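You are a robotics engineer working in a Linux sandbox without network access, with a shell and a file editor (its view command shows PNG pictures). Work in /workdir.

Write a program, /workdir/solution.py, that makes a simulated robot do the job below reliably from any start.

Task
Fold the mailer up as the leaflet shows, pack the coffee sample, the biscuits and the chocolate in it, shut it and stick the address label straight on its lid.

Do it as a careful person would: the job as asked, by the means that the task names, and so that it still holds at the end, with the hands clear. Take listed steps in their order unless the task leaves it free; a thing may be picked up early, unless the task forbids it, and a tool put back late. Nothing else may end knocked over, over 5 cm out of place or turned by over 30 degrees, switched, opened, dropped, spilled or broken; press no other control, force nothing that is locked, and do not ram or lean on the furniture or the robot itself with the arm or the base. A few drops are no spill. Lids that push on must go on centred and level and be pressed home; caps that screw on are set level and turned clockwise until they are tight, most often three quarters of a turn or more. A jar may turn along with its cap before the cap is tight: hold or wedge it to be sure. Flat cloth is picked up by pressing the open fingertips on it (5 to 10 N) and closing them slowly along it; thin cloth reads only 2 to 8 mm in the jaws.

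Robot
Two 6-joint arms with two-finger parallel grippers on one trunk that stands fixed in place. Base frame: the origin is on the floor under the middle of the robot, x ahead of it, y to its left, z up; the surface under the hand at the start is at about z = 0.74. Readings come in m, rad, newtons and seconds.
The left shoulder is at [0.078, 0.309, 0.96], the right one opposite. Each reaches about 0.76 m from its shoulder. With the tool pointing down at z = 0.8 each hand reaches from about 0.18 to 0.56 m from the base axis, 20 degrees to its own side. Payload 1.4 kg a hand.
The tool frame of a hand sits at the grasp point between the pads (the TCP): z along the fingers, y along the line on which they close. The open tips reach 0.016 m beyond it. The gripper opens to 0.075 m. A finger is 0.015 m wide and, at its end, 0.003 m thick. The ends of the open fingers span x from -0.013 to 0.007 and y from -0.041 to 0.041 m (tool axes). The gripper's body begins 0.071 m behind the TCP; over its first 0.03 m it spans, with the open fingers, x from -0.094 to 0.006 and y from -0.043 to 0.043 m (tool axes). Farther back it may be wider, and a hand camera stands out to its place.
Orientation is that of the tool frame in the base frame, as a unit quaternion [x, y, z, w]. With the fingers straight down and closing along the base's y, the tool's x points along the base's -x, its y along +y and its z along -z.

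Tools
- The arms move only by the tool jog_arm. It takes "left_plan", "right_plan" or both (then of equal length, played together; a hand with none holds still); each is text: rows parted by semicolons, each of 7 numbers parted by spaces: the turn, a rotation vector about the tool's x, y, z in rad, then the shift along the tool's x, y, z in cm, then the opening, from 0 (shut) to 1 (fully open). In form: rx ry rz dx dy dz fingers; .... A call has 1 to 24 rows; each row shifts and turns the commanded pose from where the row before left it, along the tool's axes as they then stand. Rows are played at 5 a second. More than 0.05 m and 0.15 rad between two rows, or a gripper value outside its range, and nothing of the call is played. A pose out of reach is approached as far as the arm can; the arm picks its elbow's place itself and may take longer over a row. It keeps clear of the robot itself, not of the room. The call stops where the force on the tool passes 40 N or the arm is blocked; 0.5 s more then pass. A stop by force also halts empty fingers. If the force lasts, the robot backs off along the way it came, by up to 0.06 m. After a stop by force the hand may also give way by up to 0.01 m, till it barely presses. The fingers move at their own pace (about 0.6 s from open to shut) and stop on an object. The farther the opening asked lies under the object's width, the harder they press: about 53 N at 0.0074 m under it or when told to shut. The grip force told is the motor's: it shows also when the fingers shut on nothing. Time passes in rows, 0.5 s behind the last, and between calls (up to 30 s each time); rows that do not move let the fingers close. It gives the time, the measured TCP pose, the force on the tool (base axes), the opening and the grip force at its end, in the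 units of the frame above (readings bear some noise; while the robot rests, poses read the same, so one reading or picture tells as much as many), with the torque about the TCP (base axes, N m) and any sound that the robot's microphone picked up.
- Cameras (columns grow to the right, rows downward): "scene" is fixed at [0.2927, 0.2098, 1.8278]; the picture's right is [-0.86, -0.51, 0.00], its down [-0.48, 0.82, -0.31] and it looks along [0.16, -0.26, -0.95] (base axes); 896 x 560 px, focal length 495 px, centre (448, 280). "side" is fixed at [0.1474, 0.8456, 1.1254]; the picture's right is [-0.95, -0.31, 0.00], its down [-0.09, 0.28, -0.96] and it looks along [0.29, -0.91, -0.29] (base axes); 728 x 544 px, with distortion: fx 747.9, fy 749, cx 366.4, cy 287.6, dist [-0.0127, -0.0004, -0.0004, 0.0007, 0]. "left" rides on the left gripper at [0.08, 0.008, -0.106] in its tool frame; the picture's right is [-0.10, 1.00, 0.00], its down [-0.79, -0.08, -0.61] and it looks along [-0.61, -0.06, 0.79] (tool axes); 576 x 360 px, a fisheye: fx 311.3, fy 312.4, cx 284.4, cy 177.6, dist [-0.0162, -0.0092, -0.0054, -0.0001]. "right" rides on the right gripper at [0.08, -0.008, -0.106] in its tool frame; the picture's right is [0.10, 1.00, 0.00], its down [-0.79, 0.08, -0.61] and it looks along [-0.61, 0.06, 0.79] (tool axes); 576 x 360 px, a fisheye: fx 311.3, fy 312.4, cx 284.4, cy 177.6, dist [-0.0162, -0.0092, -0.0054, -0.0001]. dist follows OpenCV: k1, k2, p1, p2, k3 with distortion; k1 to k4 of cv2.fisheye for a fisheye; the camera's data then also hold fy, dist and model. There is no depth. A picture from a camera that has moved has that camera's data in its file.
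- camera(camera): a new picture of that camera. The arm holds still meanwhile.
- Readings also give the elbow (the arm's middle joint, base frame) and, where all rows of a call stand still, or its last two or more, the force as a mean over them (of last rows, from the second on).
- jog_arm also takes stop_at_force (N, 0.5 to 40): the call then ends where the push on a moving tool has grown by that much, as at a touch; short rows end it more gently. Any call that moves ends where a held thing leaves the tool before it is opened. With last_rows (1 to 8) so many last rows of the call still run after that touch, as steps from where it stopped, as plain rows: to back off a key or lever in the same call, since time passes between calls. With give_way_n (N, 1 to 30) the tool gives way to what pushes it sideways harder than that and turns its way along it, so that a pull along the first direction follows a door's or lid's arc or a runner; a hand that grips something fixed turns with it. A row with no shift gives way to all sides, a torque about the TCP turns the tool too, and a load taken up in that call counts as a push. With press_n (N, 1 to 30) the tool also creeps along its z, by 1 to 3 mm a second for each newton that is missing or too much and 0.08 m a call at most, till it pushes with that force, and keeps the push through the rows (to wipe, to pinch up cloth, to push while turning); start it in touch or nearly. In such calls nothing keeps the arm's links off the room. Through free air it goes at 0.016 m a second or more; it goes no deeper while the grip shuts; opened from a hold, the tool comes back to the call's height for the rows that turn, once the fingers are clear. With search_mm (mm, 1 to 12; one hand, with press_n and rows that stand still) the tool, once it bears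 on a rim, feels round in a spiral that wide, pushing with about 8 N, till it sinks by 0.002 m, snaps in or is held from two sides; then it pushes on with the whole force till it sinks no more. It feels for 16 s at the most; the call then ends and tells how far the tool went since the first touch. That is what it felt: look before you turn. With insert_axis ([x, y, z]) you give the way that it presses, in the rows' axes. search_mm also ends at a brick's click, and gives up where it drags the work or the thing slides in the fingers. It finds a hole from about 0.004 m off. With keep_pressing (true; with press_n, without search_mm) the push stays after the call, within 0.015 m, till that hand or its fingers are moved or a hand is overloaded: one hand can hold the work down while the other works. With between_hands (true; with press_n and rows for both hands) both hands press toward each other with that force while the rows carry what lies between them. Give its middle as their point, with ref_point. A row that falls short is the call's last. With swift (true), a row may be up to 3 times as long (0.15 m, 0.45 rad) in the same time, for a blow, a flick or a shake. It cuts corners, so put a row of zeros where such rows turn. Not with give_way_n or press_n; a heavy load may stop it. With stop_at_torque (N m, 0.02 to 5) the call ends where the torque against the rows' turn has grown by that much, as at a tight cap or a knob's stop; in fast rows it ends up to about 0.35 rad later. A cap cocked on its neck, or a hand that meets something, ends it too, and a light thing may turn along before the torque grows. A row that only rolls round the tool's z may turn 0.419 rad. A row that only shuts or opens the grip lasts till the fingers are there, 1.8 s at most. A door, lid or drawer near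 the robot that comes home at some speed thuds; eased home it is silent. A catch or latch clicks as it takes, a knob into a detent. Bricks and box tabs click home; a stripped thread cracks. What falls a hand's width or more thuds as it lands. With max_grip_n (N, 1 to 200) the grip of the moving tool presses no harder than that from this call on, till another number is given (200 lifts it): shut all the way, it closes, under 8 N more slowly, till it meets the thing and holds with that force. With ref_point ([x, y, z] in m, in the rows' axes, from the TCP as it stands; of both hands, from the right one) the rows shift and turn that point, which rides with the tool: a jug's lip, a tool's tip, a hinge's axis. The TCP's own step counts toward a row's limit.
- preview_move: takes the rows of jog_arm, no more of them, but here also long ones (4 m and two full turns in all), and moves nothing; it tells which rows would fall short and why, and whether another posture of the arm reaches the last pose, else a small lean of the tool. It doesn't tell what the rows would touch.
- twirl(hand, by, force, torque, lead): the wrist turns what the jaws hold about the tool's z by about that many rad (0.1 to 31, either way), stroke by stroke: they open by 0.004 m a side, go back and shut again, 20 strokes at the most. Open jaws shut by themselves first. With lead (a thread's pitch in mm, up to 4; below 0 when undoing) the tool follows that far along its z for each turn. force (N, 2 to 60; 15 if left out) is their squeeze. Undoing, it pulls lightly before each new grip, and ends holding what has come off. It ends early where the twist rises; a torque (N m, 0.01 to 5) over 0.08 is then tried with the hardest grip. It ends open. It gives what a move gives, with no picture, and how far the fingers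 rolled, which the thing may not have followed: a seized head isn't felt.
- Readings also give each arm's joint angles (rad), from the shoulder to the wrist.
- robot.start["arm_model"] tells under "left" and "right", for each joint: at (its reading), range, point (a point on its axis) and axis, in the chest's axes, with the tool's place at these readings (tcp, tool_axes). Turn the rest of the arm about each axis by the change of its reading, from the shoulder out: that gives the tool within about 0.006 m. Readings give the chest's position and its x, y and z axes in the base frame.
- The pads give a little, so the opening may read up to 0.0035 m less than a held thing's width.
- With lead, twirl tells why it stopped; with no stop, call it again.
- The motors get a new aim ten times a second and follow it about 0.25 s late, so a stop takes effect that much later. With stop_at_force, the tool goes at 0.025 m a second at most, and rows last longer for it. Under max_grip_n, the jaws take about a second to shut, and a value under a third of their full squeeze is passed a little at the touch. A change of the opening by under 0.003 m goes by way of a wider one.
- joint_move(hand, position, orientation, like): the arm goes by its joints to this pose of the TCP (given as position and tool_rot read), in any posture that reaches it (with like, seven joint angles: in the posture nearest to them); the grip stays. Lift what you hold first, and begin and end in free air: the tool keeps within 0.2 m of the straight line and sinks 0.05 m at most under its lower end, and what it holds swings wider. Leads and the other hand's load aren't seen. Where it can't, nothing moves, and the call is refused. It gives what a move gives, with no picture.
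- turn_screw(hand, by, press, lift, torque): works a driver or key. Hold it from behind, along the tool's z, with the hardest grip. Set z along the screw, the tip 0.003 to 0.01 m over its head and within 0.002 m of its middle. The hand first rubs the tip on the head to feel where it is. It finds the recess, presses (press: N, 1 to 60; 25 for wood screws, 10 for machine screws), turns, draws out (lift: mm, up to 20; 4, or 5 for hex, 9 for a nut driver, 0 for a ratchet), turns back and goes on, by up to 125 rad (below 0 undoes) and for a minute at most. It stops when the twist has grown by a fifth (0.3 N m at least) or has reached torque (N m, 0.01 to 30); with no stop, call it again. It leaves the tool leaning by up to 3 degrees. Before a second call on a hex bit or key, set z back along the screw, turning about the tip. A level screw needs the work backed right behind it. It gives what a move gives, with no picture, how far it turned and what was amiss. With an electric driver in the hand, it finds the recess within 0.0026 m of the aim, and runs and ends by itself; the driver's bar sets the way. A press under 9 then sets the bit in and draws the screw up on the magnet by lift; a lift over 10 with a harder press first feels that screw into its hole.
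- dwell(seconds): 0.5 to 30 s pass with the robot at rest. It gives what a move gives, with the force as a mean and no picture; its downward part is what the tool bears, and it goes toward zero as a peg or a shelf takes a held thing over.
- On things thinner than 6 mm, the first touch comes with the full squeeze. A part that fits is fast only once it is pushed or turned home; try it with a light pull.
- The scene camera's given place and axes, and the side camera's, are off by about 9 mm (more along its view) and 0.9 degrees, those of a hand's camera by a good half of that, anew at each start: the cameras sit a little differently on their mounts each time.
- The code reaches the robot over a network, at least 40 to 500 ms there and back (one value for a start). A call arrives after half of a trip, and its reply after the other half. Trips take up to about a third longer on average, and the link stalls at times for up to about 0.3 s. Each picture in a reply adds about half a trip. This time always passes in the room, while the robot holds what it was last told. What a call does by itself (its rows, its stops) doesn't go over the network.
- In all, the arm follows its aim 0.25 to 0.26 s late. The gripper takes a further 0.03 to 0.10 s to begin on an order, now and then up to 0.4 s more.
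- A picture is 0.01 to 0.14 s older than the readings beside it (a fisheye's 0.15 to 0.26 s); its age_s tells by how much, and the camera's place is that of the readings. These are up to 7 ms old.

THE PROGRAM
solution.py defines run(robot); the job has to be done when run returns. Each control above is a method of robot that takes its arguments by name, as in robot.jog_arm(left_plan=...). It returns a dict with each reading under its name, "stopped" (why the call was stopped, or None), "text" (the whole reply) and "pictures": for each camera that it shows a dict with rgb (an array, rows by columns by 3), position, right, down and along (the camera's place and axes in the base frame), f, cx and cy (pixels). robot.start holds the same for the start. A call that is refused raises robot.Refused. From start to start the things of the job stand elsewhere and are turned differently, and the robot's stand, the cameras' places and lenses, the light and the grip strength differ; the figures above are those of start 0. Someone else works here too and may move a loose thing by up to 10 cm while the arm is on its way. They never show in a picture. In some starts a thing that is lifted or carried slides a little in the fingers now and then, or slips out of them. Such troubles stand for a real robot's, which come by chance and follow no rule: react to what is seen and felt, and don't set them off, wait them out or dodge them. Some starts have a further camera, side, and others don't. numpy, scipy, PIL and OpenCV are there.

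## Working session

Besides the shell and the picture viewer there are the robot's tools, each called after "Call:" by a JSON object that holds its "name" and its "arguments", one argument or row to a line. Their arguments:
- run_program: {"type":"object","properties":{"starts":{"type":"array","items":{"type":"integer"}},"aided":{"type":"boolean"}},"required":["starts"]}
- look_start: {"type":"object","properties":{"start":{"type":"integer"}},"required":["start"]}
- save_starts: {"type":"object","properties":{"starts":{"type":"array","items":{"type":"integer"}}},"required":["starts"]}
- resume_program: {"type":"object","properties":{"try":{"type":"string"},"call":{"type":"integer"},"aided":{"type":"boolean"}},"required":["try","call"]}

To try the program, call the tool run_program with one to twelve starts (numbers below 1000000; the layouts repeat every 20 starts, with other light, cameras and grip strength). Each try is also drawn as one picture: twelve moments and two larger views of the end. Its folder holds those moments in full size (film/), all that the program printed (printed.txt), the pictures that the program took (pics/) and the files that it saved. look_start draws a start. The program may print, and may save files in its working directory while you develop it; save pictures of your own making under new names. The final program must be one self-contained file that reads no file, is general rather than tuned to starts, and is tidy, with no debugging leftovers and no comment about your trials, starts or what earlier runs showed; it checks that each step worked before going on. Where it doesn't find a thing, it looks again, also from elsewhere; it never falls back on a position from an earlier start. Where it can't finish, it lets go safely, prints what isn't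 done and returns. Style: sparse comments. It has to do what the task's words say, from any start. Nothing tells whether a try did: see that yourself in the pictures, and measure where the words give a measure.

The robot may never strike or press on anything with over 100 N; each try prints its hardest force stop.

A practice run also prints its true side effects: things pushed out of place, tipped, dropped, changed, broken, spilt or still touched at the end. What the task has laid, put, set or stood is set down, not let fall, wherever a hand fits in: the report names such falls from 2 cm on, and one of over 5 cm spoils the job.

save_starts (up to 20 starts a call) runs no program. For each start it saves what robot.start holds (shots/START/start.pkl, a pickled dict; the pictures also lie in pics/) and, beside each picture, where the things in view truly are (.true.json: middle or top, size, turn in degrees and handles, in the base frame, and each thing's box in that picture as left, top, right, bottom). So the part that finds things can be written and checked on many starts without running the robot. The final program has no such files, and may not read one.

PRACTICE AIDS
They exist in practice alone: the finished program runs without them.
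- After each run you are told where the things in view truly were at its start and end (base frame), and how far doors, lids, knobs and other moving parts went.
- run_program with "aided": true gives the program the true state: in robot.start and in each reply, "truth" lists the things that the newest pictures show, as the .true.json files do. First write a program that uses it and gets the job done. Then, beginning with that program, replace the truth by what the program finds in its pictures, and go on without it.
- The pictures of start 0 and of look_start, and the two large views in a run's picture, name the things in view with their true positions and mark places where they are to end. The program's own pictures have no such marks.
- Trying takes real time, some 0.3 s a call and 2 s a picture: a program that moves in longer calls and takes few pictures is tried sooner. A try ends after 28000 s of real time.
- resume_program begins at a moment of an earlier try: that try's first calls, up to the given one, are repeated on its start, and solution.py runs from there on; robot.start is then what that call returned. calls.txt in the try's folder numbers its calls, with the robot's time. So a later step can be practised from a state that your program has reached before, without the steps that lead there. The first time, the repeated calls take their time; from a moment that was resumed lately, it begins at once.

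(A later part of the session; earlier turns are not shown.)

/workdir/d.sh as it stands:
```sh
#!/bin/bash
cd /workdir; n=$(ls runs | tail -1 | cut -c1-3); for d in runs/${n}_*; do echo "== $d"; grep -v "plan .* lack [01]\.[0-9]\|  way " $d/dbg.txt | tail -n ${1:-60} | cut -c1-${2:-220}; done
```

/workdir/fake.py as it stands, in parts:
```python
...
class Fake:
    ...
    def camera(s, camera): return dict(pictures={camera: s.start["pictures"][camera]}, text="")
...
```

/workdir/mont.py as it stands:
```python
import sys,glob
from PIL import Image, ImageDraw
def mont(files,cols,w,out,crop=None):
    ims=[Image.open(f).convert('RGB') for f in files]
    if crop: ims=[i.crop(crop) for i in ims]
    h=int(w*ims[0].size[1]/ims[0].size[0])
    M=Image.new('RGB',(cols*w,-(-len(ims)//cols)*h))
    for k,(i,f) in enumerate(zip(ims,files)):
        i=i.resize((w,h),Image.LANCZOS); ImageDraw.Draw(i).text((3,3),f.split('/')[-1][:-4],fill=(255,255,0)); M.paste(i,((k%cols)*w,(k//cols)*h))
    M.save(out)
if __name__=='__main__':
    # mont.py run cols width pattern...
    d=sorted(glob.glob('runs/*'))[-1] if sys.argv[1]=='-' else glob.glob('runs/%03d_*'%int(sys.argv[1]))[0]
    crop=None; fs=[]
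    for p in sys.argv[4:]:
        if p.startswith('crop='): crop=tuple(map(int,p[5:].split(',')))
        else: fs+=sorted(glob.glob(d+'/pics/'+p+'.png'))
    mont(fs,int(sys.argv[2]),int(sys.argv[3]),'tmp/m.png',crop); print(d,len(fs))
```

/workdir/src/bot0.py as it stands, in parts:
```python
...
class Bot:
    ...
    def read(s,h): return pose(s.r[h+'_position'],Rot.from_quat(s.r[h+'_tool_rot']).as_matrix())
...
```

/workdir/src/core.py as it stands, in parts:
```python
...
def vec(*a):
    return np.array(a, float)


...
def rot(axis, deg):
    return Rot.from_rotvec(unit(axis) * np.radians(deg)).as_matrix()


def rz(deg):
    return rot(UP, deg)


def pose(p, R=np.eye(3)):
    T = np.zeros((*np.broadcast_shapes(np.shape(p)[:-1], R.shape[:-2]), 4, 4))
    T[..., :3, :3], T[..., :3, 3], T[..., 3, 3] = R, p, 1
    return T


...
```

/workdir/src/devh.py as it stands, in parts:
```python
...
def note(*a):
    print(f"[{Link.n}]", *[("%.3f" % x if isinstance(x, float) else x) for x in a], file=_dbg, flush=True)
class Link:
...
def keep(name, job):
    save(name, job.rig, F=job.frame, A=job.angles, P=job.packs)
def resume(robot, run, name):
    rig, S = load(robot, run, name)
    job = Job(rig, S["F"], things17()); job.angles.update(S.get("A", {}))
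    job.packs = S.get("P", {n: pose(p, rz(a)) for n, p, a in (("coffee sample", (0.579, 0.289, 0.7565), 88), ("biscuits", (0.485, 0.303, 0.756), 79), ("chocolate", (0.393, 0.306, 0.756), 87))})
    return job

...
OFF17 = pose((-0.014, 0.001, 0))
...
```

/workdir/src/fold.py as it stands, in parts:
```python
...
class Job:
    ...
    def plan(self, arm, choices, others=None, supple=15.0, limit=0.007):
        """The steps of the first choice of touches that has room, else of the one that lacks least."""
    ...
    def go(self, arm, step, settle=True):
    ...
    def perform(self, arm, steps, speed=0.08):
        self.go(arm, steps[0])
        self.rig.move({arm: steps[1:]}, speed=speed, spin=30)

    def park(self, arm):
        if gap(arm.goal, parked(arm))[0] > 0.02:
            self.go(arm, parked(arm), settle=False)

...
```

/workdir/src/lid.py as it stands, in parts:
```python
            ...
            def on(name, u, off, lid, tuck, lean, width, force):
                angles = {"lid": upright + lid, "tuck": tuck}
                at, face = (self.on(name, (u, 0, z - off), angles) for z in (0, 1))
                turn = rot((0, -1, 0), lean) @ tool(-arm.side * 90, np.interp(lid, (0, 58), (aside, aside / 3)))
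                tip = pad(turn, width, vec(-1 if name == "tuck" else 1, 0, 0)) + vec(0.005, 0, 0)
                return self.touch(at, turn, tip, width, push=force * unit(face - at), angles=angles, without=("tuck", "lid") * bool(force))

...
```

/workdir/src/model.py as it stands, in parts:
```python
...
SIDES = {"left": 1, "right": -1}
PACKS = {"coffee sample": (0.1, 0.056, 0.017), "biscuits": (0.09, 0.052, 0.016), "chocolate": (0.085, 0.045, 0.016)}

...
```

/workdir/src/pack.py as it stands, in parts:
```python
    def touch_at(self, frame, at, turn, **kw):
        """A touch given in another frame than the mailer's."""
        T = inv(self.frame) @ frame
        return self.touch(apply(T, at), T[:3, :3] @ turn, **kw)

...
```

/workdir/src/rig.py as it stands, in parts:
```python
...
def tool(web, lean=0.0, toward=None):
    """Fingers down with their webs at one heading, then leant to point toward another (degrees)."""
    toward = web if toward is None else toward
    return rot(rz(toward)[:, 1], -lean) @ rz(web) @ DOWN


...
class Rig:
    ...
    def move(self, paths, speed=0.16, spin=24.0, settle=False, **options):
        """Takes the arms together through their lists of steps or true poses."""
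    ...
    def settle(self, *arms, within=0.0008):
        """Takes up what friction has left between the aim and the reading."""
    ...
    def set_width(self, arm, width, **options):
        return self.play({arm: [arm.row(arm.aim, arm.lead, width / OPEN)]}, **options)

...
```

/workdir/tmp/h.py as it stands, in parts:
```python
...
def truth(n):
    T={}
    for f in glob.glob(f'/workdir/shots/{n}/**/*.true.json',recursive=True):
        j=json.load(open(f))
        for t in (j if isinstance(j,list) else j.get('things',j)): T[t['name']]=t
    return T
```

Call:
{"name": "resume_program", "arguments": {
  "try": "069_start17",
  "call": 798,
  "aided": true
}}

```text
start 17: the program ran to its end; ended at 1076 s after 36 calls; force stops 0; side effects: none; picture: runs/071_start17/film.png
truly, at the start (base frame, m): mailer middle [0.341, -0.033, 0.741], turned -101.0 degrees; coffee sample middle [0.593, 0.288, 0.756], turned 88.0 degrees; mailer inside top [0.345, -0.034, 0.743], turned -101.0 degrees; biscuits middle [0.499, 0.302, 0.756], turned 79.0 degrees; chocolate middle [0.407, 0.305, 0.756], turned 87.0 degrees; address label middle [0.436, -0.362, 0.815], turned -101.0 degrees; mailer right outer wall middle [0.317, -0.16, 0.741], turned to -0.0 degrees (shut 90.0, open 0.0); mailer right wall top middle [0.309, -0.198, 0.741], turned to 0.0 degrees (shut 90.0, open 0.0); mailer right front ear middle [0.228, -0.13, 0.741], turned to -0.0 degrees (shut 90.0, open 0.0); mailer right back ear middle [0.41, -0.165, 0.741], turned to 0.0 degrees (shut 90.0, open 0.0); mailer front wall middle [0.249, -0.015, 0.741], turned to 0.0 degrees (shut 90.0, open 0.0); mailer back wall middle [0.434, -0.051, 0.741], turned to -0.0 degrees (shut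 90.0, open 0.0); mailer right inner wall middle [0.302, -0.235, 0.741], turned to 0.0 degrees (shut 90.0, open 0.0); mailer right lid wing middle [0.504, -0.176, 0.741], turned to 0.0 degrees (shut 90.0, open 0.0); mailer left outer wall middle [0.366, 0.093, 0.741], turned to -0.0 degrees (shut 90.0, open 0.0); mailer lid middle [0.525, -0.069, 0.741], turned to -0.0 degrees (shut 90.0, open 0.0)
truly, at the end (base frame, m): mailer middle [0.353, -0.04, 0.741], turned -91.0 degrees; mailer inside top [0.357, -0.04, 0.743], turned -91.0 degrees; address label middle [0.436, -0.362, 0.815], turned -101.0 degrees; label feeder middle [0.476, -0.37, 0.777], turned -101.0 degrees; mailer right wall top middle [0.352, -0.13, 0.813], turned to 80.6 degrees (shut 90.0, open 0.0); mailer right back ear middle [0.388, -0.13, 0.778], turned to 89.6 degrees (shut 90.0, open 0.0); mailer right outer wall middle [0.352, -0.133, 0.777], turned to 89.6 degrees (shut 90.0, open 0.0); mailer right inner wall middle [0.352, -0.126, 0.779], turned to 98.7 degrees (shut 90.0, open 0.0); mailer right lid wing middle [0.363, -0.116, 0.784], turned to 102.8 degrees (shut 90.0, open 0.0); mailer right front ear middle [0.316, -0.13, 0.778], turned to 89.5 degrees (shut 90.0, open 0.0); mailer lid middle [0.362, -0.04, 0.81], turned to 98.9 degrees (shut 90.0, open 0.0); mailer back wall middle [0.416, -0.041, 0.777], turned to 83.4 degrees (shut 90.0, open 0.0); gift goods board middle [0.499, 0.298, 0.744], turned 84.0 degrees; mailer tuck flap middle [0.301, -0.039, 0.776], turned to 79.9 degrees (shut 90.0, open 0.0); green t-shirt middle [0.503, 0.583, 0.784]; mailer front wall middle [0.29, -0.039, 0.777], turned to 84.5 degrees (shut 90.0, open 0.0)
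truly, parts that move: mailer right outer wall turns from 90 (shut) to 0 (open) degrees: -0 at the start, -0 to 89.6 on the way, 89.6 at the end; mailer right wall top turns from 90 (shut) to 0 (open) degrees: 0 at the start, 0 to 80.6 on the way, 80.6 at the end; mailer right front ear turns from 90 (shut) to 0 (open) degrees: -0 at the start, -0 to 89.5 on the way, 89.5 at the end; mailer right back ear turns from 90 (shut) to 0 (open) degrees: 0 at the start, 0 to 89.6 on the way, 89.6 at the end; mailer front wall turns from 90 (shut) to 0 (open) degrees: 0 at the start, 0 to 84.5 on the way, 84.5 at the end; mailer back wall turns from 90 (shut) to 0 (open) degrees: -0 at the start, -0 to 83.4 on the way, 83.4 at the end; mailer right inner wall turns from 90 (shut) to 0 (open) degrees: 0 at the start, 0 to 98.7 on the way, 98.7 at the end; mailer right lid wing turns from 90 (shut) to 0 (open) degrees: 0 at the start, 0 to 102.8 on the way, 102.8 at the end
```

```bash
cd /workdir; ./d.sh 8 250;  python3 mont.py - 3 460 '*right' crop=100,40,476,300
```

```text
== runs/071_start17
[812] down {'name': 'address label', 'centre': [0.436, -0.362, 0.815], 'size': [0.06, 0.085, 0.0], 'yaw': -101.0, 'tilt': 0, 'foot_top_z': [0.814, 0.816]} w 74.3 0.100
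[816] 62 {'name': 'address label', 'centre': [0.436, -0.362, 0.815], 'size': [0.06, 0.085, 0.0], 'yaw': -101.0, 'tilt': 0, 'foot_top_z': [0.814, 0.816]} w 61.3 0.000
[820] 55 {'name': 'address label', 'centre': [0.436, -0.362, 0.815], 'size': [0.06, 0.085, 0.0], 'yaw': -101.0, 'tilt': 0, 'foot_top_z': [0.814, 0.816]} w 60.0 5.900
[822] STOPPED stopped in row 3 (right hand): the held thing left the tool; the commanded pose is now the measured one
[826] up {'name': 'address label', 'centre': [0.436, -0.364, 0.821], 'size': [0.06, 0.085, 0.0], 'yaw': -101.0, 'tilt': 0, 'foot_top_z': [0.814, 0.828]} w 55.1 0.100
[830] up {'name': 'address label', 'centre': [0.436, -0.362, 0.815], 'size': [0.06, 0.085, 0.0], 'yaw': -101.0, 'tilt': 0, 'foot_top_z': [0.814, 0.816]} w 55.1 0.100
[834] up {'name': 'address label', 'centre': [0.436, -0.362, 0.815], 'size': [0.06, 0.085, 0.0], 'yaw': -101.0, 'tilt': 0, 'foot_top_z': [0.814, 0.816]} w 55.1 0.100
runs/071_start17 6
```

View /workdir/tmp/m.png

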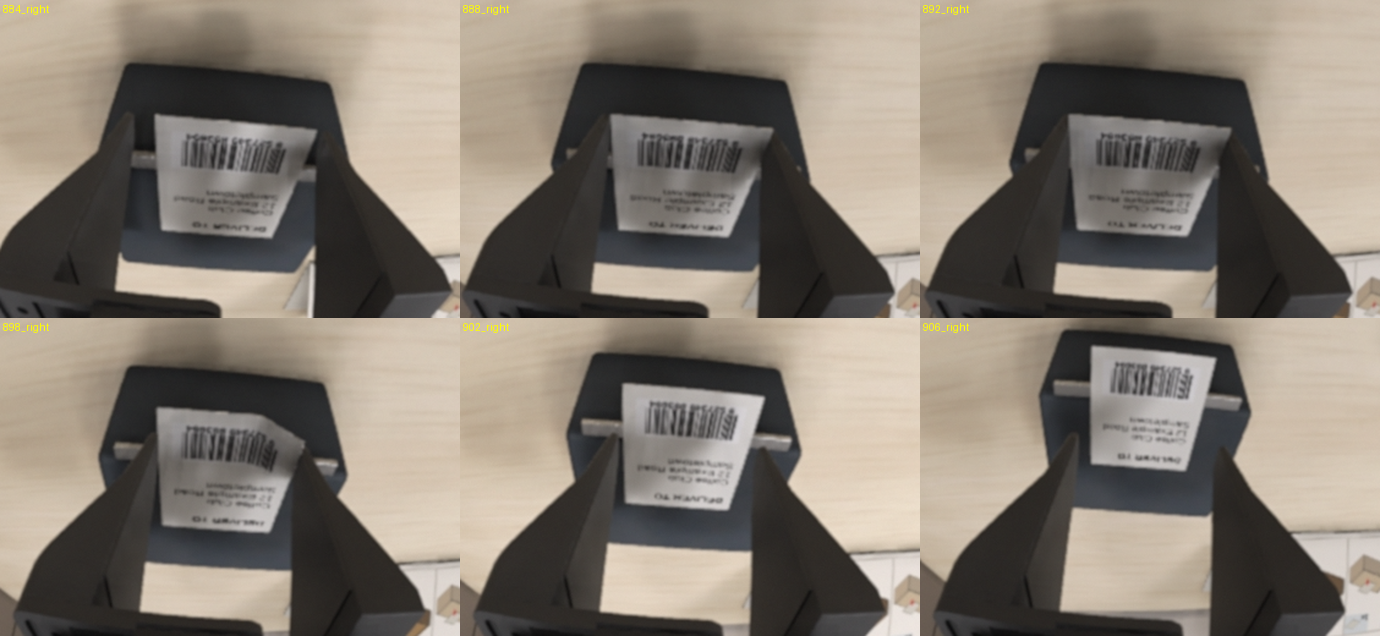

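```bash
cd /workdir; cat > src/label.py <<'E'

    def label_touch(self, frame, grasp, angle, rise=0.0, back=0.0, width=0.0, without=("lid", "feeder")):
        """The pinch on the label's near end, with the label raised about its far edge."""
        lean, skew, web = grasp
        length = LABEL[0] - 0.016
        at = vec(LABEL[0] / 2 - back, 0, rise) + length * vec(-np.cos(np.radians(angle)), 0, np.sin(np.radians(angle)))
        return self.touch_at(frame, at, tool(skew + web, lean, skew), width=width, without=without)

    def plan_label(self, arm, source, target):
        failure = None
        for grasp in ((lean, skew, web) for skew in (0, -15, 15, -30, 30) for lean in (68, 60, 52) for web in (90, -90)):
            def at(frame, *args, **kw):
                return self.label_touch(frame, grasp, *args, **kw)

            take = [at(source, 0, back=back, width=0.022, without=("feeder",) * (back == 0)) for back in (0.04, 0)]
            take += [at(source, angle, rise) for angle, rise in ((12, 0), (25, 0), (40, 0.002), (45, 0.03))]
            lay = [at(target, angle, rise) for angle, rise in ((90 - grasp[0], 0.05), (90 - grasp[0], 0.004), (15, 0), (8, 0))]
            try:
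                plans = self.plan(arm, [take], limit=0.003), self.plan(arm, [lay], [], limit=0.003)
                note("  grasp", grasp)
                return plans
            except Failed as e:
                failure = e
        raise failure
E
python3 - <<'E'
m=open('/workdir/src/model.py').read()
m=m.replace('PACKS = {','LABEL = (0.085, 0.06)\nPACKS = {')
open('/workdir/src/model.py','w').write(m)
E
echo "src/core.py src/model.py src/rig.py src/space.py src/calib.py src/fold.py src/pack.py src/lid.py src/label.py" > src/MODULES
cat > src/x2.py <<'E'
def lb(rig,label):
    rig.robot.camera(camera='right'); t=Link.truth.get('address label'); rig.robot.camera(camera='side'); note(label, t, 'w %.1f'%(rig.right.width*1e3), Link.last['right_grasp_force'] if not FAKE else '')
def main(robot):
    job=resume(robot,'069_start17','shut'); rig=job.rig
    L,R=rig.left,rig.right
    job.park(R)
    lab=OFF17@pose((0.436,-0.362,0.815),rz(-11))
    target=job.frame@pose(job.on('lid',(187,0,-1.5)),rot((0,1,0),180-job.angles['back']-job.angles['lid']))
    take,lay=job.plan_label(R,lab,target)
    job.perform(R,take[:2],0.05); rig.settle(R); lb(rig,'open')
    rig.set_width(R,0); lb(rig,'shut')
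    for s in take[2:]:
        rig.move({R:s},speed=0.03); lb(rig,'up')
    job.go(R,lay[0]); lb(rig,'over')
    keep('label',job)
    for s in lay[1:]:
        rig.move({R:s},speed=0.03,settle=True); lb(rig,'down')
    keep('laid',job)
E
./b.sh x2; python3 fake.py | tail -12 | cut -c1-200
```

```text
   way 3 1
open None w 22.0 
shut None w 0.0 
up None w 0.0 
up None w 0.0 
up None w 0.0 
up None w 0.0 
over None w 0.0 
down None w 0.0 
down None w 0.0 
down None w 0.0 
robot time 25 s, cpu 4 s
```

```bash
cd /workdir && ls && wc -l src/*.py && cat src/x2.py && cat src/label.py && cat src/devh.py
```

```text
__pycache__
b.sh
d.sh
dev.py
fake.py
mont.py
pics
runs
shots
solution.py
src
start0
tmp
   34 src/bot0.py
  146 src/calib.py
  175 src/core.py
  121 src/devh.py
  302 src/fold.py
   24 src/label.py
  112 src/lid.py
  178 src/model.py
   59 src/pack.py
  218 src/rig.py
  184 src/space.py
   22 src/x0.py
   19 src/x1.py
   18 src/x2.py
   27 src/x3.py
   16 src/x4.py
 1655 total
def lb(rig,label):
    rig.robot.camera(camera='right'); t=Link.truth.get('address label'); rig.robot.camera(camera='side'); note(label, t, 'w %.1f'%(rig.right.width*1e3), Link.last['right_grasp_force'] if not FAKE else '')
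def main(robot):
    job=resume(robot,'069_start17','shut'); rig=job.rig
    L,R=rig.left,rig.right
    job.park(R)
    lab=OFF17@pose((0.436,-0.362,0.815),rz(-11))
    target=job.frame@pose(job.on('lid',(187,0,-1.5)),rot((0,1,0),180-job.angles['back']-job.angles['lid']))
    take,lay=job.plan_label(R,lab,target)
    job.perform(R,take[:2],0.05); rig.settle(R); lb(rig,'open')
    rig.set_width(R,0); lb(rig,'shut')
    for s in take[2:]:
        rig.move({R:s},speed=0.03); lb(rig,'up')
    job.go(R,lay[0]); lb(rig,'over')
    keep('label',job)
    for s in lay[1:]:
        rig.move({R:s},speed=0.03,settle=True); lb(rig,'down')
    keep('laid',job)

    def label_touch(self, frame, grasp, angle, rise=0.0, back=0.0, width=0.0, without=("lid", "feeder")):
        """The pinch on the label's near end, with the label raised about its far edge."""
        lean, skew, web = grasp
        length = LABEL[0] - 0.016
        at = vec(LABEL[0] / 2 - back, 0, rise) + length * vec(-np.cos(np.radians(angle)), 0, np.sin(np.radians(angle)))
        return self.touch_at(frame, at, tool(skew + web, lean, skew), width=width, without=without)

    def plan_label(self, arm, source, target):
        failure = None
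        for grasp in ((lean, skew, web) for skew in (0, -15, 15, -30, 30) for lean in (68, 60, 52) for web in (90, -90)):
            def at(frame, *args, **kw):
                return self.label_touch(frame, grasp, *args, **kw)

            take = [at(source, 0, back=back, width=0.022, without=("feeder",) * (back == 0)) for back in (0.04, 0)]
            take += [at(source, angle, rise) for angle, rise in ((12, 0), (25, 0), (40, 0.002), (45, 0.03))]
            lay = [at(target, angle, rise) for angle, rise in ((90 - grasp[0], 0.05), (90 - grasp[0], 0.004), (15, 0), (8, 0))]
            try:
                plans = self.plan(arm, [take], limit=0.003), self.plan(arm, [lay], [], limit=0.003)
                note("  grasp", grasp)
                return plans
            except Failed as e:
                failure = e
        raise failure


import pickle, glob, os, sys, time, traceback
np.set_printoptions(suppress=True, linewidth=220, precision=3)
_dbg = open("dbg.txt", "w")
def note(*a):
    print(f"[{Link.n}]", *[("%.3f" % x if isinstance(x, float) else x) for x in a], file=_dbg, flush=True)
class Link:
    n = 0; truth = {}; last = None
    def __init__(s, robot): s.r = robot; s.start = robot.start; s.Refused = robot.Refused
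    def __getattr__(s, name):
        def call(**kw):
            r = getattr(s.r, name)(**kw)
            if name == "preview_move":
                if "every row is in reach" not in r["text"]: note("PREVIEW", r["text"][:300].replace("\n", " | "))
                Link.n += 1
                return r
            Link.n += 1
            t = r.get("truth")
            if t: Link.truth = {x["name"]: x for x in t}
            if name != "camera": Link.last = r
            if r.get("stopped"): note("STOPPED", r["stopped"][:400])
            for l in r["text"].split("\n"):
                if l.split(":")[0] not in KNOWN and name != "camera" and not l.startswith(("left", "right", "chest", "stopped")): note("TEXT", l[:200])
            return r
        return call
KNOWN = {"time_s", "", "stops so far"}
def short(n): return "".join(w[0].upper() if w in ("left", "right") else w[:5] for w in n.split()[1:] if w != "wall")
def tr(rig, label="", cams=("scene",), only=None):
    A = {}; m = None
    for c in cams:
        r = rig.robot.camera(camera=c)
        for n, t in Link.truth.items():
            if "now" in t: A[short(n)] = t["now"]
            if n == "mailer": m = t
    note(label, m and (m["centre"], m["yaw"] + 90, m["tilt"]), " ".join(f"{k}={v:.0f}" for k, v in sorted(A.items()) if abs(v) >= 0.7))
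def st(arm, F, label=""):
    note(label, arm.name[0], "tip", (apply(inv(F), arm.tip) * 1e3).round(1), "miss", (inv(F)[:3, :3] @ (arm.tip - apply(arm.goal, TIP)) * 1e3).round(1), "F", (inv(F)[:3, :3] @ arm.force).round(1), "w %.1f" % (arm.width * 1e3))
def save(name, rig, **state):
    link, rig.robot = rig.robot, None; mv = rig.__dict__.pop('move', None)
    pickle.dump((Link.n, rig, state), open(f"ck_{name}.pkl", "wb"), protocol=4); rig.robot = link; note("CHECKPOINT", name)
    if mv: rig.move = mv
def load(robot, run, name):
    Link.n, rig, state = pickle.load(open(f"/workdir/runs/{run}/ck_{name}.pkl", "rb")); rig.robot = robot
    for a in rig.arms.values(): a.__dict__.setdefault('load', np.zeros((0, 4))); a.__dict__.setdefault('push', np.zeros(3)); a.__dict__.setdefault('holding', Step(pose(0.004*UP)@a.goal,width=a.width) if a.push[2]<-10 else None)
    for a in rig.arms.values() if not FAKE else ():
        old = a.read; a.take(robot.start)
        if gap(old, a.read)[0] > 0.004:
            note("REPLAY OFFSET", a.name, (a.read[:3, 3] - old[:3, 3]) * 1e3)
            a.sent, a.aim = a.read @ inv(old) @ a.sent, a.read @ inv(old) @ a.aim
    return rig, state
def run(robot):
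    import types
    mod = types.ModuleType("sol"); sys.modules["sol"] = mod
    for k, v in list(globals().items()):
        if isinstance(v, type) and v.__module__ == __name__: v.__module__ = "sol"; setattr(mod, k, v)
    try: main(Link(robot))
    except Exception: note(traceback.format_exc()); print("CRASH")
def preview(rig, paths):
    kw = {}
    for a, Ts in paths.items():
        cur, rows = a.sent, []
        for T in Ts:
            T = a.as_read(T); s = inv(cur) @ T; cur = T
            rows.append(" ".join("%.5f" % x for x in [*rotvec(s[:3, :3]), *s[:3, 3] * 100, a.grip]))
        kw[a.name + "_plan"] = ";".join(rows)
    return rig.robot.r.preview_move(**kw)
VERBOSE = bool(os.environ.get("V")); FAKE = False
def trace(t, tilt, lack, names):
    if VERBOSE:
        note("     key", t.at, "tilt", tilt, {n: round(float(l) * 1e3, 1) for n, l in zip(names, lack) if l > 0.0005})
def things17():
    return [block("board", pose((0.499, 0.298, 0.744), rz(-6)), rectangle(0.29, 0.16), 0.004, 0.006),
            block("feeder", pose((0.462, -0.367, 0.779), rz(-11)), rectangle(0.15, 0.12), 0.039, 0.018),
            block("leaflet", pose((0.75, -0.11, 0.87), rz(-6) @ rot((0, 1, 0), -62)), rectangle(0.3, 0.44), 0.004, 0.02)]
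def true_frame():
    m = Link.truth["mailer"]; return on_table(*m["centre"][:2], m["yaw"] + 90)
def keep(name, job):
    save(name, job.rig, F=job.frame, A=job.angles, P=job.packs)
def resume(robot, run, name):
    rig, S = load(robot, run, name)
    job = Job(rig, S["F"], things17()); job.angles.update(S.get("A", {}))
    job.packs = S.get("P", {n: pose(p, rz(a)) for n, p, a in (("coffee sample", (0.579, 0.289, 0.7565), 88), ("biscuits", (0.485, 0.303, 0.756), 79), ("chocolate", (0.393, 0.306, 0.756), 87))})
    return job

PART = {"front wall": "front", "back wall": "back", "lid": "lid", "tuck flap": "tuck"}
for _s in SIDES: PART.update({f"{_s} outer wall": f"{_s} outer", f"{_s} wall top": f"{_s} top", f"{_s} inner wall": f"{_s} inner", f"{_s} lid wing": f"{_s} wing", f"{_s} front ear": f"{_s} front ear", f"{_s} back ear": f"{_s} back ear"})
OFF17 = pose((-0.014, 0.001, 0))
def sync(job, label="", arm=None, **fake):
    if FAKE:
        job.angles.update({k.replace("_", " "): v for k, v in fake.items()}); return
    A = {}
    for c in ("scene",) + ((arm.name,) if arm else ()) + (("side",) if SIDE else ()):
        job.rig.robot.camera(camera=c)
        for n, t in Link.truth.items():
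            if "now" in t: A[PART.get(n[7:], n)] = t["now"]
            if n == "mailer": m = t; job.frame = OFF17 @ true_frame()
    job.angles.update({k: v for k, v in A.items() if k in NAMES})
    note(label, m["centre"], m["yaw"] + 90, m["tilt"], " ".join(f"{''.join(w[0].upper() if w in SIDES else w[:5] for w in k.split())}={v:.0f}" for k, v in sorted(A.items()) if abs(v) >= 1.5))
SIDE = True
def stepwise(job, name, cams=()):
    """From now on, moves of more than 4 steps are made step by step, with readings."""
    rig = job.rig; move = type(rig).move
    def slow(paths, **kw):
        (arm, steps), = list(paths.items())[:1]
        if FAKE or not isinstance(steps, list) or len(steps) < 5 or not any(isinstance(s, Step) and np.any(s.push) for s in steps): return move(rig, paths, **kw)
        for k, s in enumerate(steps):
            if move(rig, {arm: s}, **kw): return "stopped"
            A = {}
            for c in (*cams, arm.name):
                rig.robot.camera(camera=c); A.update({PART.get(n[7:], n): t["now"] for n, t in Link.truth.items() if "now" in t})
            m = Link.truth.get("mailer", {})
            st(arm, job.frame, f"{k} {[A.get(n) for n in name]} {m.get('centre')} {m.get('yaw')} t{m.get('tilt')}")
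    rig.move = slow
def sync_packs(job, label=""):
    if FAKE: return
    job.rig.robot.camera(camera="scene")
    for n in PACKS:
        t = Link.truth.get(n)
        if t: job.packs[n] = OFF17 @ pose(t["centre"], rz(t["yaw"]))
    note(label, *[(n[:4], Link.truth[n]["centre"], Link.truth[n]["yaw"], Link.truth[n]["tilt"]) for n in PACKS if n in Link.truth], Link.truth.get("mailer", {}).get("centre"))
```

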